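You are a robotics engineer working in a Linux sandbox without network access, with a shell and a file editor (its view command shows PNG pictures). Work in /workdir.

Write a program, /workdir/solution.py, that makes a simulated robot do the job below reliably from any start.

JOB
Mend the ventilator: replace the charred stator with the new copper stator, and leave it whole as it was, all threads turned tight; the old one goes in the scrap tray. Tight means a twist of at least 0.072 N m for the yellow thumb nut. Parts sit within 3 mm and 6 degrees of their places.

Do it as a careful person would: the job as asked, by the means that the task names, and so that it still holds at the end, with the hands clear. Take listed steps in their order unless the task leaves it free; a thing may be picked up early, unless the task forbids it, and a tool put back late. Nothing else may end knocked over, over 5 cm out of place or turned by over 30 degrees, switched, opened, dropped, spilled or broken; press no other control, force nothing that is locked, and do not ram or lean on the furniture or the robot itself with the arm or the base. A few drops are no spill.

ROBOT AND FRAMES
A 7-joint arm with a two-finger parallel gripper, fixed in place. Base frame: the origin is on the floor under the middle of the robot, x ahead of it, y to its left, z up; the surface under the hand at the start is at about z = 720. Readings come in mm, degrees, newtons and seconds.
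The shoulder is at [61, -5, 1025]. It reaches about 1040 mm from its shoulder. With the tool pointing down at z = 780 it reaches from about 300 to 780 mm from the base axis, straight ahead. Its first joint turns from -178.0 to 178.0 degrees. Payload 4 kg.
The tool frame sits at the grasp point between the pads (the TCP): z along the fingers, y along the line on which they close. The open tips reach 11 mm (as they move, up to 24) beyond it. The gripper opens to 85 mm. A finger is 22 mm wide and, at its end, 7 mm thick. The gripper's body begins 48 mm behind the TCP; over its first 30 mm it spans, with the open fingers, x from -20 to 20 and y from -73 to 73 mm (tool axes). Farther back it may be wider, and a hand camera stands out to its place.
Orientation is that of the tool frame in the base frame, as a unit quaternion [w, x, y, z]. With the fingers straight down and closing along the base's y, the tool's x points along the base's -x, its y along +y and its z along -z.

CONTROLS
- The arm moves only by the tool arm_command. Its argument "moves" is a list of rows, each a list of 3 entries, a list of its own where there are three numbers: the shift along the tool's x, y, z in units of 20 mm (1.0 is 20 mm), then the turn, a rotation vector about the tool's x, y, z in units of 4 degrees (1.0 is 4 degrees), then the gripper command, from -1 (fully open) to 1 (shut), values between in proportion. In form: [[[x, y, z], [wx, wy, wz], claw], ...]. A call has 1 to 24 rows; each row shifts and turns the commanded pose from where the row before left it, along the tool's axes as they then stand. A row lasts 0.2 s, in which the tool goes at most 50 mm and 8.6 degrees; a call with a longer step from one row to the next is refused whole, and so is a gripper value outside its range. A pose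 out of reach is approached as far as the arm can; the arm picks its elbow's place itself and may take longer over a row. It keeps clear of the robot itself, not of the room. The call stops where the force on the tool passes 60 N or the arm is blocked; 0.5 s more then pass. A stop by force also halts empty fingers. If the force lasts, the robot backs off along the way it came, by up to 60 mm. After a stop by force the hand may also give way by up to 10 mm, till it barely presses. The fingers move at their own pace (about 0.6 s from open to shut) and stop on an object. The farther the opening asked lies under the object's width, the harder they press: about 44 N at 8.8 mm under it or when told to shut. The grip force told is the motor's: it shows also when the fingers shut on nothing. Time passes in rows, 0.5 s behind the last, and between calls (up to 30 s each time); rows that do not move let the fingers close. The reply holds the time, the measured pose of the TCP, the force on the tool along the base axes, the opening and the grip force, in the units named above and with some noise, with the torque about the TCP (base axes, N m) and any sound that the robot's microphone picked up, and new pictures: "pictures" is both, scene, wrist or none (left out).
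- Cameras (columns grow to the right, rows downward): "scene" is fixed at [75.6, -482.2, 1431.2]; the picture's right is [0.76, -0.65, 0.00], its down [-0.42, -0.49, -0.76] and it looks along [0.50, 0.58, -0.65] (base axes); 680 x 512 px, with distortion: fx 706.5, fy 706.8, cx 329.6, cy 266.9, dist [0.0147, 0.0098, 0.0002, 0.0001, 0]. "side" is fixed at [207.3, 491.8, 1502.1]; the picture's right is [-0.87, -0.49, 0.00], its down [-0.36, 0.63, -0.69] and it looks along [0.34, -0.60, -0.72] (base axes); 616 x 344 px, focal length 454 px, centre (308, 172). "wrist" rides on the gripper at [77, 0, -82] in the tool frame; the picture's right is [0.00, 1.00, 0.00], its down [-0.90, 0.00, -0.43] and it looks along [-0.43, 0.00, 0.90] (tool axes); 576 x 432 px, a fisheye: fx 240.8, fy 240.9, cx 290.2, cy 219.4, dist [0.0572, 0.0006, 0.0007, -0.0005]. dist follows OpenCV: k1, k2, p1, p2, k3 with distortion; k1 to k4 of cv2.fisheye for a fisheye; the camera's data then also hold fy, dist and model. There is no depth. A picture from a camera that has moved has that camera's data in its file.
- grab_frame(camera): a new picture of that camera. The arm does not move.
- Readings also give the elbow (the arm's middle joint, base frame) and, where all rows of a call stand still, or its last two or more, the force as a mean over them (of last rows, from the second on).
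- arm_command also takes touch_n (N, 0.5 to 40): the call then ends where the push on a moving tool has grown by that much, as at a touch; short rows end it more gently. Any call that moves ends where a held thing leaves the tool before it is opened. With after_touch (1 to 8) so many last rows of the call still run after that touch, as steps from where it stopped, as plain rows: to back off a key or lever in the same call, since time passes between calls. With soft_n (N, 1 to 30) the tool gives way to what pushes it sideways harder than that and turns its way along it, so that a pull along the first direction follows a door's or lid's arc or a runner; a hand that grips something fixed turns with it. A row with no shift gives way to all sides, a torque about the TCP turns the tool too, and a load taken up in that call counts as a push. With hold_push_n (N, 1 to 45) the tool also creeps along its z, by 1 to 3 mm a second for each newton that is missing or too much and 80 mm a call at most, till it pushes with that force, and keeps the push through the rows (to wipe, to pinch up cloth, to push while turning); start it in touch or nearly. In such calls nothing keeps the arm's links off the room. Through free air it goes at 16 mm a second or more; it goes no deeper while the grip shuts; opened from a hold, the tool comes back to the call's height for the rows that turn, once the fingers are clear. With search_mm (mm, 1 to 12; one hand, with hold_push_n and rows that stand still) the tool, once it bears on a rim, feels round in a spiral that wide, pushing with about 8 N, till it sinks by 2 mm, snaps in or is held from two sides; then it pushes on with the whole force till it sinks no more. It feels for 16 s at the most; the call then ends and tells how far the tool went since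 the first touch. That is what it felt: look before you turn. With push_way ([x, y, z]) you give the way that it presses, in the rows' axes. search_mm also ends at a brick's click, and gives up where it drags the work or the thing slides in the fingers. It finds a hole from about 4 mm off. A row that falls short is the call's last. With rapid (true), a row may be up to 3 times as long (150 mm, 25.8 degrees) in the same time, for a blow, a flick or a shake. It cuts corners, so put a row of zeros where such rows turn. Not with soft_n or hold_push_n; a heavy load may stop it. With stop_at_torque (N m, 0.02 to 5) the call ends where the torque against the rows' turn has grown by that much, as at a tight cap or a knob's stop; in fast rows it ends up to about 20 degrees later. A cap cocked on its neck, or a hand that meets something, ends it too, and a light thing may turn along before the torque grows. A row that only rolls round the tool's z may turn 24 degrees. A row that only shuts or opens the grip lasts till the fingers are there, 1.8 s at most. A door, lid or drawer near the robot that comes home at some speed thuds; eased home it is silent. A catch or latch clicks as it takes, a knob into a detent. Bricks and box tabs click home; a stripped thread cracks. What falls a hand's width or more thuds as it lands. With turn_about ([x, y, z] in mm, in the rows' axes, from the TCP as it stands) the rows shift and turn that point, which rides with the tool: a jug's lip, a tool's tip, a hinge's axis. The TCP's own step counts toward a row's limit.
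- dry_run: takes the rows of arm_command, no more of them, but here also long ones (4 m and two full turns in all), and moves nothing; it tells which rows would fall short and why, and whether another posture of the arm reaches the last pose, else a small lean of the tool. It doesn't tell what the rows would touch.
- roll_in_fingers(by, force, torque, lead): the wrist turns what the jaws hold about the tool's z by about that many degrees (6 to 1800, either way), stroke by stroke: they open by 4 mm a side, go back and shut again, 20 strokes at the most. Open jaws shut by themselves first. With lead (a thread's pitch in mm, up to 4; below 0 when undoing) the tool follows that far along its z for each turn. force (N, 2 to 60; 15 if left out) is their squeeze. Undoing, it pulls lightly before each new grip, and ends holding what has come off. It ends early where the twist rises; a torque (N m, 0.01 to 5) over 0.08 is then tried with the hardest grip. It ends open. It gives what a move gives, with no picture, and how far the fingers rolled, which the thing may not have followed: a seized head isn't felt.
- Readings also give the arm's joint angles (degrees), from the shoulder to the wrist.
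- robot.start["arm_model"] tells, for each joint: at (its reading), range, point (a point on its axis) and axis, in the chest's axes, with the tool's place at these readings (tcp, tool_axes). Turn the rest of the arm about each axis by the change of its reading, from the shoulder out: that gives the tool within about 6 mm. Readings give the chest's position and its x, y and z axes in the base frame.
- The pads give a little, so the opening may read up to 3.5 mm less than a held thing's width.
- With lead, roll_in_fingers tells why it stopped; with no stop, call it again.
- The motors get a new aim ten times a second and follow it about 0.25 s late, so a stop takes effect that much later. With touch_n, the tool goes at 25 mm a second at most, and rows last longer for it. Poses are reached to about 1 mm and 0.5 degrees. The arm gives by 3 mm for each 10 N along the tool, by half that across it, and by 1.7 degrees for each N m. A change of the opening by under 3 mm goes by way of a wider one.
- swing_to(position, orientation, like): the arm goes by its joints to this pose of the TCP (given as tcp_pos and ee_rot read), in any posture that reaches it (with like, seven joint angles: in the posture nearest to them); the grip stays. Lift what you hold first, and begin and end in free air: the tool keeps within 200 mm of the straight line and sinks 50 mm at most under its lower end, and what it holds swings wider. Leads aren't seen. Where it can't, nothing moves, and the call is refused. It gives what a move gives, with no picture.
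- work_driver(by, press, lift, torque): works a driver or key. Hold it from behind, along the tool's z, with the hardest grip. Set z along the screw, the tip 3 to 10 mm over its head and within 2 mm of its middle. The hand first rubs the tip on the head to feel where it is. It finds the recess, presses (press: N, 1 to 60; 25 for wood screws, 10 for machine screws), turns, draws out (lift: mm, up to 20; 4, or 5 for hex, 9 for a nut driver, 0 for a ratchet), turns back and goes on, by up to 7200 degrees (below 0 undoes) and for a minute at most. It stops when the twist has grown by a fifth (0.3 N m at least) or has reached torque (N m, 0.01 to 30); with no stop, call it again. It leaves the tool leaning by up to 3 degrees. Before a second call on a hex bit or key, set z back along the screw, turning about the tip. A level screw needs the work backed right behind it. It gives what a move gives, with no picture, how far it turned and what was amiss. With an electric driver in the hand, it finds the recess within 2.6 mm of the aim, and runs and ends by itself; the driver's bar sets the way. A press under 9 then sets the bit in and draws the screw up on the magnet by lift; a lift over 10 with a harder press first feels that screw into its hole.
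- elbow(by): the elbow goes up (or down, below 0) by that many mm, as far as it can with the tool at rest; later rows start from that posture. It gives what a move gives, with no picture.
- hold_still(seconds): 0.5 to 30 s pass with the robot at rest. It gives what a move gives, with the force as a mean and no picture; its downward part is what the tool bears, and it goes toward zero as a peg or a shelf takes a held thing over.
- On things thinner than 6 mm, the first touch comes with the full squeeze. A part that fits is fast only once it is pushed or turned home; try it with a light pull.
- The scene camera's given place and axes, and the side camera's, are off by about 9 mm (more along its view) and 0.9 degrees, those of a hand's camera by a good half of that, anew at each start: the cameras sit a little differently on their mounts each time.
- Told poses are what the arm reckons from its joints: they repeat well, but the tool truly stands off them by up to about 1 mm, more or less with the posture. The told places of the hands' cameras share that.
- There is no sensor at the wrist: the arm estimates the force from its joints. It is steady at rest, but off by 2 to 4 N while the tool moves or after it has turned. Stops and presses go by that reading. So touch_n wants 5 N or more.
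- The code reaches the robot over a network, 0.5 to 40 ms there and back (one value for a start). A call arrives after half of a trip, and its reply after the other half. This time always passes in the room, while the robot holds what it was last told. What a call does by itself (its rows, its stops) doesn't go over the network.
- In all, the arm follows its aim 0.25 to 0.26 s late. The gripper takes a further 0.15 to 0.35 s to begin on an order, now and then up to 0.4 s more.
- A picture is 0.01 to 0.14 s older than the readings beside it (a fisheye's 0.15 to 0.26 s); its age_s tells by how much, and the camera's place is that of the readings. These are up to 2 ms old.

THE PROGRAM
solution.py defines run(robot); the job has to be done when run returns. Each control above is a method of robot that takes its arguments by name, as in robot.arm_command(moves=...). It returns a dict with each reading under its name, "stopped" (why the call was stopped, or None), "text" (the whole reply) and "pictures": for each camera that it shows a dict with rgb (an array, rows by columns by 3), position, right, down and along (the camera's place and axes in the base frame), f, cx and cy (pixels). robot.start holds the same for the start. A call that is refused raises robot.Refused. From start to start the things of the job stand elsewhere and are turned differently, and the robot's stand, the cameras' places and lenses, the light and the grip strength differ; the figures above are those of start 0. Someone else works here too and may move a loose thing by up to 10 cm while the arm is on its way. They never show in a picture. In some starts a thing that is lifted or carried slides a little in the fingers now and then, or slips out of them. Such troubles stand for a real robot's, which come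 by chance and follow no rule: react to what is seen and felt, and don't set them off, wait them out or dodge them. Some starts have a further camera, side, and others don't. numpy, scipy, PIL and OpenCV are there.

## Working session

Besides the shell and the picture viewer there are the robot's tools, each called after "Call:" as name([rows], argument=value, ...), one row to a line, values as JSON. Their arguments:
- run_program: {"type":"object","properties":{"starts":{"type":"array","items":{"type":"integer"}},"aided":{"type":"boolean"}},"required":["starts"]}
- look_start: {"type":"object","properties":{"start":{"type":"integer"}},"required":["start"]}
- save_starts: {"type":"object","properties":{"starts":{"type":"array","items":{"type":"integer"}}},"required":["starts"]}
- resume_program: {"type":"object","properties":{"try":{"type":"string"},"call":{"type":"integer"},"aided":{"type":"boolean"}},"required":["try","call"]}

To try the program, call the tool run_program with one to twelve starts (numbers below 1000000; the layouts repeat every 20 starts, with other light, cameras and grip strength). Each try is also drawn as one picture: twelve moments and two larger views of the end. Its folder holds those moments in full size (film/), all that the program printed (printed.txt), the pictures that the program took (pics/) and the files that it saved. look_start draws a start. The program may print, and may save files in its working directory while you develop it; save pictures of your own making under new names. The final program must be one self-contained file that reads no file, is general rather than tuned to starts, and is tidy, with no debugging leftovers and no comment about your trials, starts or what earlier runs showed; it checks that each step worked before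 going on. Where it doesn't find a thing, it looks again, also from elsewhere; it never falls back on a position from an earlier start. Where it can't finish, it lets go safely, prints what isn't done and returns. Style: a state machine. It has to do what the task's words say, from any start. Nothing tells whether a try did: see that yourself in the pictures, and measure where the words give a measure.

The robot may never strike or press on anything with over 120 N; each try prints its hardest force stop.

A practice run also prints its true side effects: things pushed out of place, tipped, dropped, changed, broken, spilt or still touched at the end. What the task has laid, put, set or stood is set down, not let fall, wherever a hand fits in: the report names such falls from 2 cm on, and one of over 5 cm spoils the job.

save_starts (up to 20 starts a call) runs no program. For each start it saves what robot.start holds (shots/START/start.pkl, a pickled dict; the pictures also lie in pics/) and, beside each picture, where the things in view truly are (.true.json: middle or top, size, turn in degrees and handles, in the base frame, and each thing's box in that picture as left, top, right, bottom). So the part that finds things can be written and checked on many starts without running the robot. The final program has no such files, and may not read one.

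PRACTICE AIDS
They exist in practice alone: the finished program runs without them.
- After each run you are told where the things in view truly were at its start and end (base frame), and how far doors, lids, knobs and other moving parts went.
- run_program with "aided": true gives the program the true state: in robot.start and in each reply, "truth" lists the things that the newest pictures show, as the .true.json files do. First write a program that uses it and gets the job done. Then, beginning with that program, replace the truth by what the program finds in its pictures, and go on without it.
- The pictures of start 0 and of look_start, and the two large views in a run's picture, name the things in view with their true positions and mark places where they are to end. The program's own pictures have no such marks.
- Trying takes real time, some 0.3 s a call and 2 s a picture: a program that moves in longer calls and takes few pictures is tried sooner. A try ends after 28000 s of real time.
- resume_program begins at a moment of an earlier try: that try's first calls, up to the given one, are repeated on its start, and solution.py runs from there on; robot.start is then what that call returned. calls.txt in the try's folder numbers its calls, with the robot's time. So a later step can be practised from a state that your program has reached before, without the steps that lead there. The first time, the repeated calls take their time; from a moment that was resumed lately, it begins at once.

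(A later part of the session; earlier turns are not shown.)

Call:
run_program(starts=[512,513,514,515,516,517,518,519,520,521,522,523])

```text
start 512: the program ran to its end; ended at 1130 s after 565 calls; force stops 0; side effects: none; picture: runs/046_start512/film.png
truly, at the start (base frame, mm): copper stator middle [615.0, 188.0, 739.0], turned -12.0 degrees; small rotor middle [550.0, -85.0, 799.0], turned -90.0 degrees; bearing bridge middle [550.0, -85.0, 801.0], turned -90.0 degrees; brown oil collar middle [550.0, -85.0, 818.0], turned -90.0 degrees; blue impeller middle [550.0, -96.0, 835.0], turned -90.0 degrees; yellow thumb nut middle [527.0, -62.0, 799.0], turned -90.0 degrees; white nose cap middle [550.0, -85.0, 857.0], turned -90.0 degrees; charred stator middle [550.0, -85.0, 777.0], turned -90.0 degrees; scrap top [690.0, -315.0, 724.0], turned -90.0 degrees
truly, at the end (base frame, mm): copper stator middle [550.0, -85.0, 777.0], turned 90.0 degrees; small rotor middle [550.0, -85.0, 799.0], turned -89.0 degrees; bearing bridge middle [550.0, -85.0, 801.0], turned -90.0 degrees; brown oil collar middle [550.0, -85.0, 818.0], turned -84.0 degrees; blue impeller middle [550.0, -95.0, 835.0], turned -90.0 degrees; yellow thumb nut middle [573.0, -108.0, 799.0], turned 11.0 degrees; yellow thumb nut middle [527.0, -62.0, 799.0], turned -82.0 degrees; white nose cap middle [550.0, -85.0, 857.0], turned -83.0 degrees; charred stator middle [691.0, -316.0, 743.0], turned -45.0 degrees; scrap top [690.0, -315.0, 724.0], turned -90.0 degrees; rotor rest middle [670.0, 44.0, 731.0], turned -90.0 degrees; ventilator leaflet middle [835.0, 24.0, 853.0], turned -97.0 degrees; scrap tray middle [690.0, -315.0, 734.0], turned -90.0 degrees
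The ventilator is mended, and the charred stator is in the scrap tray.

start 513: the program ran to its end; ended at 1140 s after 568 calls; force stops 0; side effects: none; picture: runs/046_start513/film.png
truly, at the start (base frame, mm): copper stator middle [608.0, -81.0, 739.0], turned -122.0 degrees; small rotor middle [600.0, 65.0, 799.0], turned -90.0 degrees; bearing bridge middle [600.0, 65.0, 801.0], turned -90.0 degrees; brown oil collar middle [600.0, 65.0, 818.0], turned -90.0 degrees; blue impeller middle [600.0, 54.0, 835.0], turned -90.0 degrees; yellow thumb nut middle [577.0, 88.0, 799.0], turned -90.0 degrees; white nose cap middle [600.0, 65.0, 857.0], turned -90.0 degrees; charred stator middle [600.0, 65.0, 777.0], turned -90.0 degrees; scrap top [740.0, -165.0, 724.0], turned -90.0 degrees
truly, at the end (base frame, mm): copper stator middle [600.0, 65.0, 777.0], turned -90.0 degrees; small rotor middle [600.0, 65.0, 799.0], turned -91.0 degrees; bearing bridge middle [600.0, 65.0, 801.0], turned -90.0 degrees; blue impeller middle [600.0, 54.0, 835.0], turned -90.0 degrees; yellow thumb nut middle [623.0, 42.0, 799.0], turned -80.0 degrees; yellow thumb nut middle [577.0, 88.0, 799.0], turned -126.0 degrees; white nose cap middle [600.0, 65.0, 857.0], turned -83.0 degrees; charred stator middle [742.0, -165.0, 743.0], turned -135.0 degrees; scrap top [740.0, -165.0, 724.0], turned -90.0 degrees; rotor rest middle [719.0, 196.0, 731.0], turned -90.0 degrees; ventilator leaflet middle [880.0, 161.0, 853.0], turned -95.0 degrees; scrap tray middle [740.0, -165.0, 734.0], turned -90.0 degrees
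The ventilator is mended, and the charred stator is in the scrap tray.

start 514: the program ran to its end; ended at 1125 s after 557 calls; force stops 0; side effects: none; picture: runs/046_start514/film.png
truly, at the start (base frame, mm): copper stator middle [377.0, 140.0, 739.0], turned -147.0 degrees; small rotor middle [450.0, 15.0, 799.0], turned -90.0 degrees; bearing bridge middle [450.0, 15.0, 801.0], turned -90.0 degrees; brown oil collar middle [450.0, 15.0, 818.0], turned -90.0 degrees; blue impeller middle [450.0, 4.0, 835.0], turned -90.0 degrees; yellow thumb nut middle [473.0, -8.0, 799.0], turned -90.0 degrees; yellow thumb nut middle [427.0, 38.0, 799.0], turned -90.0 degrees; white nose cap middle [450.0, 15.0, 857.0], turned -90.0 degrees; charred stator middle [450.0, 15.0, 777.0], turned -90.0 degrees; scrap top [590.0, -215.0, 724.0], turned -90.0 degrees
truly, at the end (base frame, mm): copper stator middle [450.0, 15.0, 777.0], turned -89.0 degrees; small rotor middle [450.0, 15.0, 799.0], turned -90.0 degrees; bearing bridge middle [450.0, 15.0, 801.0], turned -90.0 degrees; brown oil collar middle [450.0, 15.0, 818.0], turned -52.0 degrees; blue impeller middle [450.0, 5.0, 835.0], turned -90.0 degrees; yellow thumb nut middle [473.0, -8.0, 799.0], turned -54.0 degrees; yellow thumb nut middle [427.0, 38.0, 799.0], turned -80.0 degrees; white nose cap middle [450.0, 15.0, 857.0], turned -83.0 degrees; charred stator middle [593.0, -214.0, 743.0], turned -135.0 degrees; scrap top [590.0, -215.0, 724.0], turned -90.0 degrees; rotor rest middle [569.0, 145.0, 731.0], turned -90.0 degrees; ventilator leaflet middle [754.0, 84.0, 853.0], turned -88.0 degrees; scrap tray middle [590.0, -215.0, 734.0], turned -90.0 degrees
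The ventilator is mended, and the charred stator is in the scrap tray.

start 515: the program ran to its end; ended at 1120 s after 574 calls; force stops 0; side effects: none; picture: runs/046_start515/film.png
truly, at the start (base frame, mm): copper stator middle [403.0, 122.0, 739.0], turned -92.0 degrees; small rotor middle [450.0, -85.0, 799.0], turned -90.0 degrees; bearing bridge middle [450.0, -85.0, 801.0], turned -90.0 degrees; brown oil collar middle [450.0, -85.0, 818.0], turned -90.0 degrees; blue impeller middle [450.0, -96.0, 835.0], turned -90.0 degrees; yellow thumb nut middle [473.0, -108.0, 799.0], turned -90.0 degrees; yellow thumb nut middle [427.0, -62.0, 799.0], turned -90.0 degrees; white nose cap middle [450.0, -85.0, 857.0], turned -90.0 degrees; charred stator middle [450.0, -85.0, 777.0], turned -90.0 degrees; scrap top [590.0, -315.0, 724.0], turned -90.0 degrees; scrap tray middle [590.0, -315.0, 734.0], turned -90.0 degrees
truly, at the end (base frame, mm): copper stator middle [450.0, -85.0, 777.0], turned -90.0 degrees; small rotor middle [450.0, -85.0, 799.0], turned -87.0 degrees; bearing bridge middle [450.0, -85.0, 801.0], turned -90.0 degrees; brown oil collar middle [450.0, -85.0, 818.0], turned -95.0 degrees; blue impeller middle [450.0, -95.0, 835.0], turned -89.0 degrees; yellow thumb nut middle [473.0, -108.0, 799.0], turned -74.0 degrees; yellow thumb nut middle [427.0, -62.0, 799.0], turned -109.0 degrees; white nose cap middle [450.0, -85.0, 857.0], turned -90.0 degrees; charred stator middle [591.0, -315.0, 743.0], turned -45.0 degrees; scrap top [590.0, -315.0, 724.0], turned -90.0 degrees; rotor rest middle [569.0, 44.0, 731.0], turned -90.0 degrees; ventilator leaflet middle [725.0, -3.0, 853.0], turned -86.0 degrees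; scrap tray middle [590.0, -315.0, 734.0], turned -90.0 degrees
The ventilator is mended, and the charred stator is in the scrap tray.

start 516: the program ran to its end; ended at 1217 s after 594 calls; force stops 0; side effects: none; picture: runs/046_start516/film.png
truly, at the start (base frame, mm): copper stator middle [449.0, 347.0, 739.0], turned 175.0 degrees; small rotor middle [500.0, 115.0, 799.0], turned -90.0 degrees; bearing bridge middle [500.0, 115.0, 801.0], turned -90.0 degrees; brown oil collar middle [500.0, 115.0, 818.0], turned -90.0 degrees; blue impeller middle [500.0, 104.0, 835.0], turned -90.0 degrees; yellow thumb nut middle [477.0, 138.0, 799.0], turned -90.0 degrees; white nose cap middle [500.0, 115.0, 857.0], turned -90.0 degrees; charred stator middle [500.0, 115.0, 777.0], turned -90.0 degrees; scrap top [640.0, -115.0, 724.0], turned -90.0 degrees; rotor rest middle [620.0, 245.0, 731.0], turned -90.0 degrees; ventilator leaflet middle [784.0, 202.0, 853.0], turned -96.0 degrees; scrap tray middle [640.0, -115.0, 734.0], turned -90.0 degrees
truly, at the end (base frame, mm): copper stator middle [501.0, 115.0, 777.0], turned 89.0 degrees; small rotor middle [500.0, 115.0, 799.0], turned -91.0 degrees; bearing bridge middle [500.0, 115.0, 801.0], turned 90.0 degrees; brown oil collar middle [500.0, 115.0, 818.0], turned -92.0 degrees; blue impeller middle [500.0, 104.0, 835.0], turned -90.0 degrees; yellow thumb nut middle [523.0, 92.0, 799.0], turned -78.0 degrees; yellow thumb nut middle [477.0, 138.0, 799.0], turned -84.0 degrees; white nose cap middle [500.0, 115.0, 857.0], turned -97.0 degrees; charred stator middle [641.0, -116.0, 743.0], turned -135.0 degrees; scrap top [640.0, -115.0, 724.0], turned -90.0 degrees;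 rotor rest middle [618.0, 245.0, 731.0], turned -90.0 degrees; ventilator leaflet middle [784.0, 202.0, 853.0], turned -96.0 degrees; scrap tray middle [640.0, -115.0, 734.0], turned -90.0 degrees
The ventilator is mended, and the charred stator is in the scrap tray.

start 517: the program ran to its end; ended at 1123 s after 560 calls; force stops 0; side effects: none; picture: runs/046_start517/film.png
truly, at the start (base frame, mm): copper stator middle [575.0, 312.0, 739.0], turned -119.0 degrees; small rotor middle [550.0, 65.0, 799.0], turned -90.0 degrees; bearing bridge middle [550.0, 65.0, 801.0], turned -90.0 degrees; brown oil collar middle [550.0, 65.0, 818.0], turned -90.0 degrees; blue impeller middle [550.0, 54.0, 835.0], turned -90.0 degrees; yellow thumb nut middle [527.0, 88.0, 799.0], turned -90.0 degrees; white nose cap middle [550.0, 65.0, 857.0], turned -90.0 degrees; charred stator middle [550.0, 65.0, 777.0], turned -90.0 degrees; scrap top [690.0, -165.0, 724.0], turned -90.0 degrees
truly, at the end (base frame, mm): copper stator middle [550.0, 65.0, 777.0], turned -90.0 degrees; small rotor middle [550.0, 65.0, 799.0], turned -106.0 degrees; bearing bridge middle [550.0, 66.0, 801.0], turned -90.0 degrees; brown oil collar middle [550.0, 65.0, 818.0], turned -97.0 degrees; blue impeller middle [550.0, 55.0, 835.0], turned -90.0 degrees; yellow thumb nut middle [573.0, 42.0, 799.0], turned -83.0 degrees; yellow thumb nut middle [527.0, 88.0, 799.0], turned -60.0 degrees; white nose cap middle [550.0, 65.0, 857.0], turned -96.0 degrees; charred stator middle [690.0, -164.0, 743.0], turned -135.0 degrees; scrap top [690.0, -165.0, 724.0], turned -90.0 degrees; rotor rest middle [670.0, 195.0, 731.0], turned -90.0 degrees; ventilator leaflet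 middle [864.0, 65.0, 853.0], turned -90.0 degrees; scrap tray middle [690.0, -165.0, 734.0], turned -90.0 degrees
The ventilator is mended, and the charred stator is in the scrap tray.

start 518: the program ran to its end; ended at 1221 s after 612 calls; force stops 0; side effects: none; picture: runs/046_start518/film.png
truly, at the start (base frame, mm): copper stator middle [459.0, 143.0, 739.0], turned -110.0 degrees; small rotor middle [500.0, -35.0, 799.0], turned -90.0 degrees; bearing bridge middle [500.0, -35.0, 801.0], turned -90.0 degrees; brown oil collar middle [500.0, -35.0, 818.0], turned -90.0 degrees; blue impeller middle [500.0, -46.0, 835.0], turned -90.0 degrees; yellow thumb nut middle [523.0, -58.0, 799.0], turned -90.0 degrees; yellow thumb nut middle [477.0, -12.0, 799.0], turned -90.0 degrees; white nose cap middle [500.0, -35.0, 857.0], turned -90.0 degrees; charred stator middle [500.0, -35.0, 777.0], turned -90.0 degrees; scrap top [640.0, -265.0, 724.0], turned -90.0 degrees
truly, at the end (base frame, mm): copper stator middle [500.0, -35.0, 777.0], turned -90.0 degrees; small rotor middle [500.0, -35.0, 799.0], turned -92.0 degrees; bearing bridge middle [500.0, -35.0, 801.0], turned -90.0 degrees; brown oil collar middle [500.0, -35.0, 818.0], turned -93.0 degrees; blue impeller middle [500.0, -45.0, 835.0], turned -90.0 degrees; yellow thumb nut middle [523.0, -58.0, 799.0], turned -68.0 degrees; yellow thumb nut middle [477.0, -12.0, 799.0], turned 24.0 degrees; white nose cap middle [500.0, -35.0, 857.0], turned -104.0 degrees; charred stator middle [640.0, -265.0, 743.0], turned -45.0 degrees; scrap top [640.0, -265.0, 724.0], turned -90.0 degrees; rotor rest middle [619.0, 95.0, 731.0], turned -90.0 degrees; ventilator leaflet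 middle [794.0, 48.0, 853.0], turned -91.0 degrees; scrap tray middle [640.0, -265.0, 734.0], turned -90.0 degrees
The ventilator is mended, and the charred stator is in the scrap tray.

start 519: the program ran to its end; ended at 1192 s after 621 calls; force stops 0; side effects: none; picture: runs/046_start519/film.png
truly, at the start (base frame, mm): copper stator middle [536.0, 306.0, 739.0], turned -103.0 degrees; small rotor middle [450.0, 15.0, 799.0], turned -90.0 degrees; bearing bridge middle [450.0, 15.0, 801.0], turned -90.0 degrees; blue impeller middle [450.0, 4.0, 835.0], turned -90.0 degrees; yellow thumb nut middle [427.0, 38.0, 799.0], turned -90.0 degrees; white nose cap middle [450.0, 15.0, 857.0], turned -90.0 degrees; charred stator middle [450.0, 15.0, 777.0], turned -90.0 degrees; scrap top [590.0, -215.0, 724.0], turned -90.0 degrees; scrap tray middle [590.0, -215.0, 734.0], turned -90.0 degrees
truly, at the end (base frame, mm): copper stator middle [450.0, 15.0, 777.0], turned -90.0 degrees; small rotor middle [450.0, 15.0, 799.0], turned -90.0 degrees; bearing bridge middle [450.0, 15.0, 801.0], turned -91.0 degrees; blue impeller middle [450.0, 5.0, 835.0], turned -90.0 degrees; yellow thumb nut middle [473.0, -8.0, 799.0], turned -122.0 degrees; yellow thumb nut middle [427.0, 38.0, 799.0], turned -65.0 degrees; white nose cap middle [450.0, 15.0, 857.0], turned -83.0 degrees; charred stator middle [590.0, -215.0, 743.0], turned -136.0 degrees; scrap top [590.0, -215.0, 724.0], turned -90.0 degrees; rotor rest middle [563.0, 144.0, 731.0], turned -88.0 degrees; ventilator leaflet middle [738.0, 93.0, 853.0], turned -86.0 degrees; scrap tray middle [590.0, -215.0, 734.0], turned -90.0 degrees
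The ventilator is mended, and the charred stator is in the scrap tray.

start 520: the program ran to its end; ended at 1115 s after 573 calls; force stops 0; side effects: none; picture: runs/046_start520/film.png
truly, at the start (base frame, mm): copper stator middle [581.0, 241.0, 739.0], turned -89.0 degrees; small rotor middle [500.0, 15.0, 799.0], turned -90.0 degrees; bearing bridge middle [500.0, 15.0, 801.0], turned -90.0 degrees; brown oil collar middle [500.0, 15.0, 818.0], turned -90.0 degrees; blue impeller middle [500.0, 4.0, 835.0], turned -90.0 degrees; yellow thumb nut middle [477.0, 38.0, 799.0], turned -90.0 degrees; white nose cap middle [500.0, 15.0, 857.0], turned -90.0 degrees; charred stator middle [500.0, 15.0, 777.0], turned -90.0 degrees; scrap top [640.0, -215.0, 724.0], turned -90.0 degrees
truly, at the end (base frame, mm): copper stator middle [500.0, 15.0, 777.0], turned -90.0 degrees; small rotor middle [500.0, 15.0, 799.0], turned -88.0 degrees; bearing bridge middle [500.0, 15.0, 801.0], turned -89.0 degrees; brown oil collar middle [500.0, 15.0, 818.0], turned -84.0 degrees; blue impeller middle [500.0, 5.0, 835.0], turned -90.0 degrees; yellow thumb nut middle [523.0, -8.0, 799.0], turned 32.0 degrees; yellow thumb nut middle [477.0, 38.0, 799.0], turned -78.0 degrees; white nose cap middle [500.0, 15.0, 857.0], turned -82.0 degrees; charred stator middle [642.0, -216.0, 743.0], turned -134.0 degrees; scrap top [640.0, -215.0, 724.0], turned -90.0 degrees; rotor rest middle [619.0, 144.0, 731.0], turned -90.0 degrees; ventilator leaflet middle [814.0, 15.0, 853.0], turned -90.0 degrees; scrap tray middle [640.0, -215.0, 734.0], turned -90.0 degrees
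The ventilator is mended, and the charred stator is in the scrap tray.

start 521: the program ran to its end; ended at 1110 s after 564 calls; force stops 0; side effects: none; picture: runs/046_start521/film.png
truly, at the start (base frame, mm): copper stator middle [534.0, 306.0, 739.0], turned -83.0 degrees; small rotor middle [450.0, 65.0, 799.0], turned -90.0 degrees; bearing bridge middle [450.0, 65.0, 801.0], turned -90.0 degrees; brown oil collar middle [450.0, 65.0, 818.0], turned -90.0 degrees; blue impeller middle [450.0, 54.0, 835.0], turned -90.0 degrees; white nose cap middle [450.0, 65.0, 857.0], turned -90.0 degrees; charred stator middle [450.0, 65.0, 777.0], turned -90.0 degrees; scrap top [582.0, 93.0, 724.0], turned 93.0 degrees; scrap tray middle [582.0, 93.0, 734.0], turned 93.0 degrees
truly, at the end (base frame, mm): copper stator middle [450.0, 64.0, 777.0], turned -89.0 degrees; small rotor middle [450.0, 65.0, 799.0], turned -89.0 degrees; bearing bridge middle [450.0, 65.0, 801.0], turned -90.0 degrees; brown oil collar middle [450.0, 65.0, 818.0], turned -92.0 degrees; blue impeller middle [450.0, 55.0, 835.0], turned -90.0 degrees; yellow thumb nut middle [473.0, 42.0, 799.0], turned 40.0 degrees; white nose cap middle [450.0, 65.0, 857.0], turned -98.0 degrees; charred stator middle [582.0, 92.0, 743.0], turned -133.0 degrees; scrap top [582.0, 93.0, 724.0], turned 93.0 degrees; scrap tray middle [582.0, 93.0, 734.0], turned 93.0 degrees; rotor rest middle [569.0, 195.0, 731.0], turned -90.0 degrees; ventilator leaflet middle [764.0, 65.0, 853.0], turned -90.0 degrees
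The ventilator is mended, and the charred stator is in the scrap tray.

start 522: the program ran to its end; ended at 1240 s after 602 calls; force stops 0; side effects: none; picture: runs/046_start522/film.png
truly, at the start (base frame, mm): copper stator middle [669.0, 268.0, 739.0], turned 4.0 degrees; small rotor middle [500.0, 15.0, 799.0], turned -90.0 degrees; bearing bridge middle [500.0, 15.0, 801.0], turned -90.0 degrees; blue impeller middle [500.0, 4.0, 835.0], turned -90.0 degrees; yellow thumb nut middle [477.0, 38.0, 799.0], turned -90.0 degrees; white nose cap middle [500.0, 15.0, 857.0], turned -90.0 degrees; charred stator middle [500.0, 15.0, 777.0], turned -90.0 degrees; scrap top [640.0, -215.0, 724.0], turned -90.0 degrees
truly, at the end (base frame, mm): copper stator middle [500.0, 15.0, 777.0], turned 90.0 degrees; small rotor middle [500.0, 15.0, 799.0], turned -91.0 degrees; bearing bridge middle [500.0, 15.0, 801.0], turned -90.0 degrees; blue impeller middle [500.0, 5.0, 835.0], turned -90.0 degrees; yellow thumb nut middle [523.0, -8.0, 799.0], turned -56.0 degrees; yellow thumb nut middle [477.0, 38.0, 799.0], turned -69.0 degrees; white nose cap middle [500.0, 15.0, 857.0], turned -81.0 degrees; charred stator middle [640.0, -214.0, 743.0], turned -135.0 degrees; scrap top [640.0, -215.0, 724.0], turned -90.0 degrees; rotor rest middle [619.0, 146.0, 731.0], turned -90.0 degrees; ventilator leaflet middle [814.0, 15.0, 853.0], turned -90.0 degrees; scrap tray middle [640.0, -215.0, 734.0], turned -90.0 degrees
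The ventilator is mended, and the charred stator is in the scrap tray.

start 523: the program ran to its end; ended at 1226 s after 616 calls; force stops 0; side effects: none; picture: runs/046_start523/film.png
truly, at the start (base frame, mm): copper stator middle [568.0, 369.0, 739.0], turned 47.0 degrees; small rotor middle [500.0, 115.0, 799.0], turned -90.0 degrees; bearing bridge middle [500.0, 115.0, 801.0], turned -90.0 degrees; brown oil collar middle [500.0, 115.0, 818.0], turned -90.0 degrees; blue impeller middle [500.0, 104.0, 835.0], turned -90.0 degrees; yellow thumb nut middle [477.0, 138.0, 799.0], turned -90.0 degrees; white nose cap middle [500.0, 115.0, 857.0], turned -90.0 degrees; charred stator middle [500.0, 115.0, 777.0], turned -90.0 degrees; scrap top [640.0, -115.0, 724.0], turned -90.0 degrees; scrap tray middle [640.0, -115.0, 734.0], turned -90.0 degrees; rotor rest middle [620.0, 245.0, 731.0], turned -90.0 degrees; ventilator leaflet middle [814.0, 115.0, 853.0], turned -90.0 degrees
truly, at the end (base frame, mm): copper stator middle [501.0, 115.0, 777.0], turned 90.0 degrees; small rotor middle [500.0, 115.0, 799.0], turned -91.0 degrees; bearing bridge middle [500.0, 116.0, 801.0], turned -90.0 degrees; brown oil collar middle [500.0, 115.0, 818.0], turned -91.0 degrees; blue impeller middle [500.0, 105.0, 835.0], turned -91.0 degrees; yellow thumb nut middle [523.0, 92.0, 799.0], turned -171.0 degrees; yellow thumb nut middle [477.0, 138.0, 799.0], turned 31.0 degrees; white nose cap middle [500.0, 116.0, 857.0], turned -90.0 degrees; charred stator middle [640.0, -112.0, 743.0], turned -135.0 degrees; scrap top [640.0, -115.0, 724.0], turned -90.0 degrees; rotor rest middle [620.0, 244.0, 731.0], turned -90.0 degrees; ventilator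 leaflet middle [814.0, 115.0, 853.0], turned -90.0 degrees; scrap tray middle [640.0, -115.0, 734.0], turned -90.0 degrees
The ventilator is mended, and the charred stator is in the scrap tray.
```

```bash
cd /workdir && md5sum solution.py && ls runs | grep 046 && for d in runs/046_start*; do echo "== $d"; wc -l $d/calls.txt | cut -d' ' -f1; tail -n 1 $d/calls.txt | cut -c1-160; echo "-- printed:"; cat $d/printed.txt | cut -c1-200 | head -30; done
```

```text
53fd760040a71f4e912adb23fb8a65c5  solution.py
046_start512
046_start513
046_start514
046_start515
046_start516
046_start517
046_start518
046_start519
046_start520
046_start521
046_start522
046_start523
== runs/046_start512
565
565 1129.5 s arm_command
-- printed:
The ventilator is mended, and the charred stator is in the scrap tray.
== runs/046_start513
568
568 1140.5 s arm_command
-- printed:
The ventilator is mended, and the charred stator is in the scrap tray.
== runs/046_start514
557
557 1125.0 s arm_command
-- printed:
The ventilator is mended, and the charred stator is in the scrap tray.
== runs/046_start515
574
574 1120.0 s arm_command
-- printed:
The ventilator is mended, and the charred stator is in the scrap tray.
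== runs/046_start516
594
594 1217.3 s arm_command
-- printed:
The ventilator is mended, and the charred stator is in the scrap tray.
== runs/046_start517
560
560 1122.7 s arm_command
-- printed:
The ventilator is mended, and the charred stator is in the scrap tray.
== runs/046_start518
612
612 1221.4 s arm_command
-- printed:
The ventilator is mended, and the charred stator is in the scrap tray.
== runs/046_start519
621
621 1192.1 s arm_command
-- printed:
The ventilator is mended, and the charred stator is in the scrap tray.
== runs/046_start520
573
573 1114.7 s arm_command
-- printed:
The ventilator is mended, and the charred stator is in the scrap tray.
== runs/046_start521
564
564 1110.3 s arm_command
-- printed:
The ventilator is mended, and the charred stator is in the scrap tray.
== runs/046_start522
602
602 1239.7 s arm_command
-- printed:
The ventilator is mended, and the charred stator is in the scrap tray.
== runs/046_start523
616
616 1226.0 s arm_command
-- printed:
The ventilator is mended, and the charred stator is in the scrap tray.
```

```bash
cd /workdir && ls runs/046_start519 && head -n 20 runs/046_start519/calls.txt | cut -c1-220 && grep -n "print(" solution.py
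```

```text
calls.txt
film
film.png
pics
printed.txt
solution.py
1 3.1 s swing_to
2 3.9 s arm_command
3 4.6 s arm_command
4 6.6 s arm_command
5 7.3 s arm_command
6 10.2 s arm_command
7 10.9 s arm_command
8 13.8 s arm_command
9 14.6 s arm_command
10 15.4 s arm_command
11 19.3 s arm_command
12 23.4 s arm_command
13 24.4 s arm_command
14 25.3 s arm_command
15 26.0 s arm_command
16 30.1 s arm_command
17 30.8 s arm_command
18 34.1 s arm_command
19 34.8 s arm_command
20 38.0 s arm_command
1215:    def footprint(self, name):
1226:            yield BASE_HEIGHT, self.footprint("base"), ("base",)
1227:            yield STATOR.seat + (-4 if bare else 31), self.footprint("posts"), ("posts", "base", *stators)
1231:                    yield rise, self.footprint(other), self.stack() if other in self.stack() else (other,)
1908:        print("The ventilator is mended, and the charred stator is in the scrap tray.")
1957:        print(f"Not done ({self.trouble}): " + ", ".join(f"{name} to the {goal}" for name, goal in self.steps))
```

```bash
cd /workdir && cat x_sheet.py | head -40; ls runs/046_start519/pics | wc -l; ls runs/046_start519/pics | head -8; for d in runs/046_start*; do echo "$d $(ls $d/pics/*wrist*.png 2>/dev/null | wc -l) wrist pictures; $(awk '{print $4}' $d/calls.txt | sort | uniq -c | tr '\n' ' ')"; done; sed -n 1690,1962p solution.py
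```

```text
import glob,cv2,numpy as np,os,sys
run,a,b=sys.argv[1],int(sys.argv[2]),int(sys.argv[3]); w=int(sys.argv[4]) if len(sys.argv)>4 else 256
fs=sorted(glob.glob(f'runs/{run}/pics/*_wrist.png'))
print(len(fs)); ims=[]; cols=1536//w
for i,f in list(enumerate(fs))[a:b]:
    im=cv2.resize(cv2.imread(f),(w,w*3//4),interpolation=cv2.INTER_AREA)
    cv2.putText(im,f"{i}:"+os.path.basename(f)[:3],(3,14),0,0.5,(0,255,255),1); ims.append(im)
while len(ims)%cols: ims.append(ims[0]*0)
cv2.imwrite('v/sheet.png',np.vstack([np.hstack(ims[i:i+cols]) for i in range(0,len(ims),cols)]))
134
000_scene.json
000_scene.png
000_side.json
000_side.png
000_wrist.json
000_wrist.png
003_wrist.json
003_wrist.png
runs/046_start512 56 wrist pictures;     564 arm_command       1 swing_to 
runs/046_start513 58 wrist pictures;     567 arm_command       1 swing_to 
runs/046_start514 57 wrist pictures;     556 arm_command       1 swing_to 
runs/046_start515 56 wrist pictures;     573 arm_command       1 swing_to 
runs/046_start516 68 wrist pictures;     593 arm_command       1 swing_to 
runs/046_start517 56 wrist pictures;     559 arm_command       1 swing_to 
runs/046_start518 65 wrist pictures;     611 arm_command       1 swing_to 
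runs/046_start519 65 wrist pictures;     620 arm_command       1 swing_to 
runs/046_start520 56 wrist pictures;     572 arm_command       1 swing_to 
runs/046_start521 58 wrist pictures;     563 arm_command       1 swing_to 
runs/046_start522 70 wrist pictures;     601 arm_command       1 swing_to 
runs/046_start523 64 wrist pictures;     615 arm_command       1 swing_to 
            return State.SCREW if self.goal == "ventilator" else State.UNSCREW
        return State.EXTRICATE if self.cornered() else State.PICK

    def unscrew(self):
        bench, nut = self.bench, self.nuts[self.name]
        self.placed.discard(self.name)
        self.arm.move(nut.above().at_height(self.arm.aim.pos[2]))
        nut.undo()
        self.arm.grip(0.0)
        bench.poses[self.name] = bench.seats[self.name].raised(OFF_THREAD)
        bench.take(self.name)
        return State.LIFT

    def pick(self):
        """Takes the part. One that leans or is hard to get at is taken as it comes, and counts as shaken."""
        arm, bench, kind, hand = self.arm, self.bench, self.kind, self.grasp()
        pose = bench.poses[self.name]
        leans = 5 < pose.tilt < LYING
        anyhow = leans or (bench.tried and not bench.on_spindle(self.name, pose))
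        self.placed.discard(self.name)
        bench.tried.append(hand)
        arm.aim = replace(arm.aim, width=hand.width)
        arm.move(hand.at_height(arm.aim.pos[2]))
        clear = bench.terrain.floor(bench.room_maps(*self.own_things())[0], hand, hand_cloud(round(hand.width))) + 6
        arm.home_in(hand.at_height(min(max(hand.pos[2] + kind.height + 4, clear), arm.aim.pos[2])))
        arm.touch_down(hand.pos[2], 8)
        short = arm.pos[2] - hand.pos[2]
        if short > (0.6 * kind.height if anyhow else 3):
            raise Setback("something is in the way of the fingers")
        arm.grip(0.0)
        misfit = abs(arm.width - self.span())
        if misfit > (max(0.42 * self.span(), 3.5) if anyhow else 3.5):
            raise Setback("the fingers did not close on it")
        if leans or short > 3 or misfit > 3.5:
            bench.shaken.add(self.name)
        arm.strength = arm.squeeze
        bench.take(self.name)
        bench.held.origin[1] = 0.0
        return State.LIFT

    def extricate(self):
        """Takes a part out of a tight corner by the grasp that has most room, and sets it down in the open."""
        arm, bench, maps = self.arm, self.bench, self.bench.room_maps(self.name)
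        hand = min(self.makeshifts(), key=lambda hand: bench.awkwardness(hand, maps)
                   + 40 * sum(bench.crowding(hand, heights) for heights in maps))
        bench.tried.append(hand)
        bench.travel(bench.cleared(hand.raised(HOVER)))
        arm.touch_down(hand.pos[2], 8)
        if arm.pos[2] > hand.pos[2] + 0.6 * min(self.kind.height, 20):
            raise Setback("something is in the way of the fingers")
        arm.grip(0.0)
        if arm.width < min(self.kind.width, self.kind.height) / 2:
            raise Setback("the fingers did not close on it")
        bench.take(self.name)
        bench.shaken.add(self.name)
        self.lift()
        self.let_go(self.set_down(0.0))
        self.placed.add(self.name)
        return State.LOCATE

    def lift(self):
        """Draws the part straight up; puts it back if it snags or brings the rotor along."""
        arm, bench, start = self.arm, self.bench, self.bench.carried()
        fitted, low = bench.on_spindle(self.name, start), arm.aim.pos[2]
        rise = bench.terrain.level + self.kind.entry + 12 - start.origin[2] if fitted else 30.0
        snagged = not arm.draw_up(low + rise)
        if fitted and self.name == "bridge" and not snagged:
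            rotor = bench.recognise("rotor", [bench.look()], bench.seats["rotor"])
            snagged = rotor.score < SEEN or rotor.origin[2] > bench.seats["rotor"].origin[2] + 5
        if snagged:
            arm.touch_down(low - 2, 10)
            self.let_go(bench.carried())
            raise Setback("it does not come away freely")
        return self.destination()

    def destination(self):
        unsure = self.name in self.bench.shaken and self.goal == "ventilator"
        if self.name == "rotor" and self.lean() > 20:
            return self.to_rest()
        if abs(self.lean()) > 20 or unsure or self.goal == "table":
            return State.PARK
        return State.SCRAP if self.goal == "tray" else State.INSERT

    def to_rest(self):
        """The rotor cannot stand on the table: it is taken anew from its rest."""
        if self.goal != "rest":
            self.steps.insert(0, ("rotor", "rest"))
        return State.INSERT

    def lower_onto(self, hand):
        """Brings the load down until it rests; it may have slid in the fingers."""
        self.bench.travel(self.bench.cleared(hand.raised(20)))
        if not self.arm.touch_down(hand.pos[2] - 20):
            raise Setback("there is nothing under it")
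        if self.arm.pos[2] > hand.pos[2] + 14:
            self.arm.to_height(self.arm.pos[2] + HOVER)
            raise Setback("something is in its way")

    def set_down(self, pitch):
        """Brings the load to rest on a bare place; gives the pose that it has there."""
        arm, bench, kind, held = self.arm, self.bench, self.kind, self.bench.held
        toppled, maps = abs(self.lean()) > 20, bench.room_maps()
        turns = (80, 100, 260, 280) if pitch or toppled else (HANDY_YAW, 100, 170, 65, 205)

        def can_tip_up(place, yaw):
            tipping = bench.hand_at(place, 20 * Z, heading(attitude(yaw) @ held.axes[:, 2]) + 180, LEAST_PITCH, 45)
            return bench.awkwardness(tipping, maps) < 400

        def hands_at(place):
            yaws = [arm.bearing(place) + turn for turn in turns]
            if toppled and not pitch:
                yaws = [yaw for yaw in yaws if can_tip_up(place, yaw)]
            return [bench.hand_at(resting(kind, attitude(yaw, pitch) @ held.axes, place).origin, held.origin,
                                  yaw, pitch, arm.gripped + 16) for yaw in yaws]

        self.lower_onto(bench.first_in_reach(bench.free_places(kind.radius, hands_at)))
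        pose = bench.carried()
        return resting(kind, pose.axes, np.r_[bulk(kind, pose)[:2], bench.terrain.level])

    def park(self):
        """Sets the part on the table, tipping it towards upright if it is held on its side."""
        bench, lean = self.bench, self.lean()
        if self.name == "rotor" and abs(lean) < 20:
            bench.held = bench.in_tool_axes(self.set_down(lean))  # the touch tells how deep it is held
            return self.to_rest()
        pitch = 0.0 if lean < -LYING or abs(lean) < 5 else lean - 90 if self.name == "rotor" else lean
        pose = self.set_down(np.clip(pitch, LEAST_PITCH, MOST_PITCH))
        self.let_go(pose)
        self.placed.add(self.name)
        if max(abs(lean), pose.tilt) > 5:
            bench.shaken.add(self.name)
        return State.LOCATE

    def find_home(self, home):
        bench = self.bench
        bench.find(home, lambda: bench.overlook(bench.poses[home].origin, 90, 130))
        return bench.poses[home]

    def scrap(self):
        seat = self.find_home("tray").raised(TRAY_FLOOR)
        hands = self.hands_for(seat) + self.hands_for(Pose(spin(90) @ seat.axes, seat.origin))
        self.lower_onto(self.bench.handiest(hands, "tray"))
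        self.let_go(Pose(self.bench.carried().axes, seat.origin))
        self.placed.add(self.name)
        return State.LOCATE

    def sink_to(self, z):
        """Lowers the part into its seat, feeling for the way in where it stops short."""
        arm, axis, stopped_at = self.arm, self.arm.pos, np.inf
        while arm.touch_down(z - 12) and apart(arm.pos, axis) < 5:
            if not z + 2 < arm.pos[2] < stopped_at - 2:
                return -4.5 < arm.pos[2] - z <= 2
            stopped_at = arm.pos[2]
            arm.feel_around()
        return False

    def insert(self):
        """Lowers the part onto its shaft or studs, or the rotor into its rest."""
        arm, bench, kind, name = self.arm, self.bench, self.kind, self.name
        if self.goal == "rest":
            seat, depth = self.find_home("rest").raised(REST_SEAT), KINDS["rest"].height - REST_SEAT
        else:
            seat, depth = bench.seats[name], kind.entry - kind.seat
        short = OFF_THREAD if name in self.nuts else 2.0 if name == "cap" else 0.0
        if name in self.nuts:
            yaw = self.nuts[name].yaw + 40
        else:
            yaw = bench.handiest(self.hands_for(seat), self.goal, *bench.stack()).yaw
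        bench.travel(bench.cleared(bench.hand_at(seat.origin, bench.held.origin, yaw, self.lean()).raised(depth + 12)))
        for twist in (0.0, 2.0, -2.0):
            if not self.held_as_taken():
                break
            if kind.period:
                yaw = min((hand.yaw for hand in self.hands_for(seat)), key=lambda other: abs(other - yaw))
            hand = bench.hand_at(seat.origin, bench.held.origin, yaw + twist, self.lean())
            arm.home_in(hand.raised(depth + 5))
            if self.sink_to(hand.pos[2] + short):
                return self.release_in(seat)
            arm.to_height(hand.pos[2] + depth + 12, step=8)
        raise Setback("it does not go in")

    def release_in(self, seat):
        if self.name == "cap":
            self.arm.touch_down(self.arm.pos[2] - 8, 12)
            self.let_go(seat)
            return State.PRESS
        if self.name in self.nuts:
            self.bench.put(seat)
            self.nuts[self.name].start()
            self.arm.grip(20.0)
            return State.SCREW
        self.let_go(seat)
        self.placed.add(self.name)
        return State.LOCATE

    def screw(self):
        self.nuts[self.name].do_up()
        self.placed.add(self.name)
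        self.arm.to_height(self.arm.aim.pos[2] + 15)
        self.arm.grip(self.kind.width + 18)
        return State.LOCATE

    def press(self):
        """Presses the cap home with shut fingers, and checks its height."""
        arm = self.arm
        top = self.bench.seats["cap"].origin + (self.kind.height + tip_reach(0)) * Z
        arm.grip(0.0)
        arm.move(replace(arm.aim, pos=top + 10 * Z))
        if not arm.touch_down(top[2] - 15, 14) or abs(arm.pos[2] - top[2]) > 2:
            raise Setback("it is not home")
        arm.to_height(top[2] + 27)
        arm.grip(self.kind.width + 18)
        self.placed.add("cap")
        return State.LOCATE

    def withdraw(self):
        with contextlib.suppress(*TROUBLES):
            self.bench.travel(self.bench.cleared(self.bench.lookout(*LOOKOUTS[2])))
        print("The ventilator is mended, and the charred stator is in the scrap tray.")
        return State.END

    def back_off(self):
        arm = self.arm
        arm.gripped = 0.0
        arm.grip(min(max(arm.width, arm.aim.width) + 10, 85.0))
        arm.to_height(min(arm.aim.pos[2] + HOVER, arm.ceiling(arm.aim)))

    def uncover(self):
        """Has the impeller moved first if its blades may be hiding the step's part or keeping the hand off it."""
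        bench, name = self.bench, self.name
        impeller, pose = bench.poses.get("impeller"), bench.poses.get(name)
        if not impeller or name == "impeller" or (name != "cap" and bench.on_spindle("impeller", impeller)):
            return
        hidden = not pose and bench.vain_searches[name] == 1
        blocked = (pose and len(bench.tried) == 3 and not bench.on_spindle(name, pose)
                   and apart(pose.origin, impeller.origin) < 140)
        if hidden or blocked:
            refit = [(name, "table"), ("impeller", self.goal)] if bench.on_spindle("impeller", impeller) else []
            self.steps[:0] = [("impeller", "table"), *refit]
            self.placed.discard("impeller")

    def recover(self):
        """After a setback: a part still in the hand is set down to be taken anew; one that fell is looked for."""
        bench = self.bench
        if self.rounds[self.steps[0]] > 2:
            bench.shaken.add(self.name)
        if self.arm.carries:
            return State.PARK
        if bench.load:
            name = bench.load
            bench.put(bench.carried())
            bench.lose(name)
        self.back_off()
        if not self.surveyed:
            return State.SURVEY
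        self.uncover()
        return State.GIVE_UP if SEARCHES in bench.vain_searches.values() else State.LOCATE

    def give_up(self):
        """Lays down what the hand holds, stands clear and tells what is left to do."""
        with contextlib.suppress(*TROUBLES):
            if self.arm.carries:
                self.let_go(self.set_down(MOST_PITCH if self.name == "rotor" and self.lean() < 20 else 0.0))
        with contextlib.suppress(*TROUBLES):
            if self.arm.carries:
                self.arm.touch_down(self.bench.terrain.level)
            self.back_off()
        print(f"Not done ({self.trouble}): " + ", ".join(f"{name} to the {goal}" for name, goal in self.steps))
        return State.END


def run(robot):
    Repair(robot).run()
```

View /workdir/runs/046_start519/film.png

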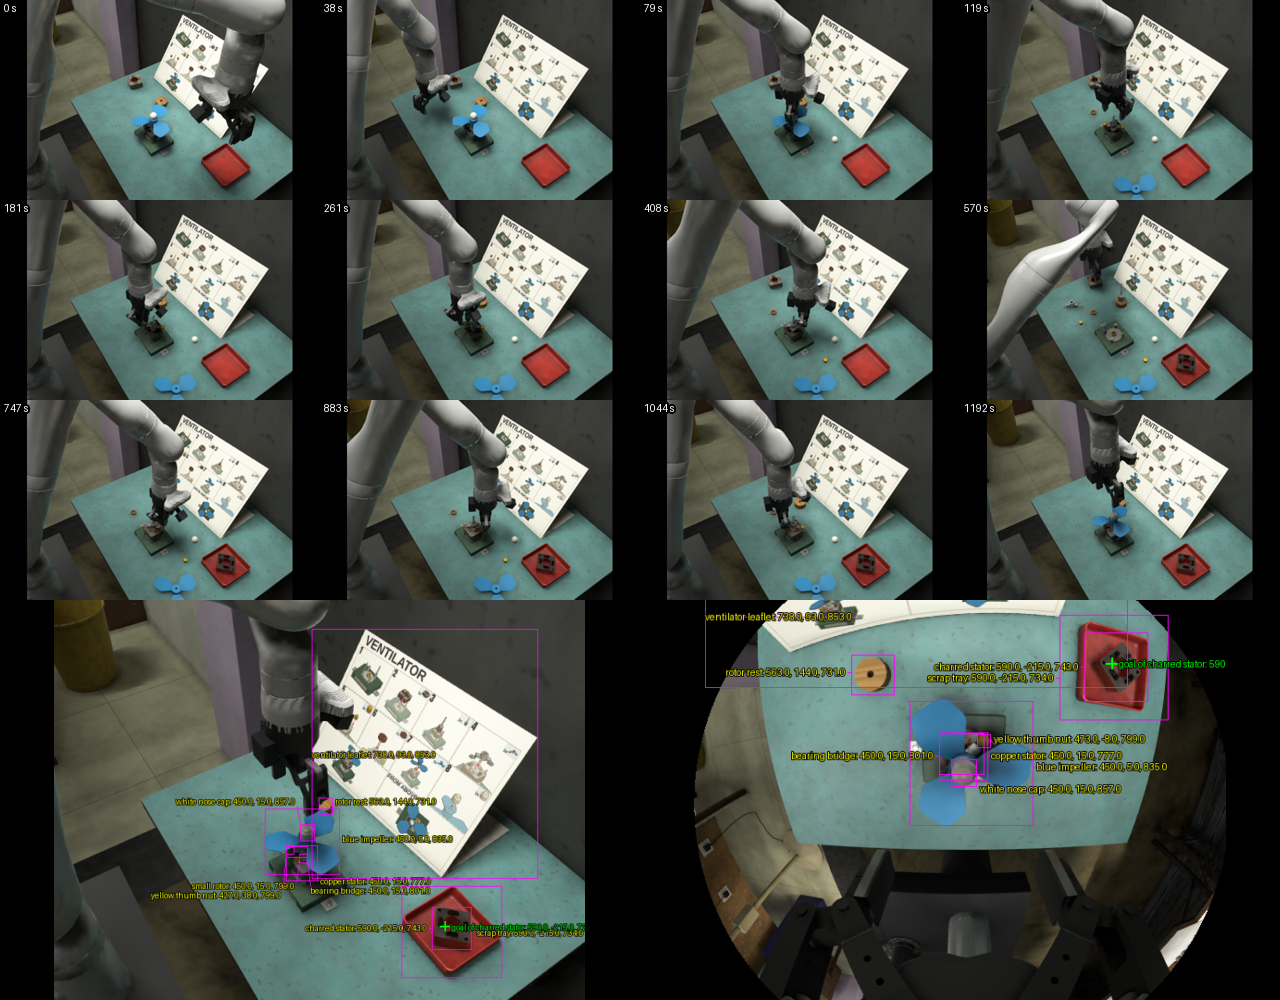

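```bash
cd /workdir && for s in 516 518 519 522 523; do python3 x_sheet.py 046_start$s 0 80 192 && cp v/sheet.png v/sheet_$s.png; done
```

```text
68
65
65
70
64
```

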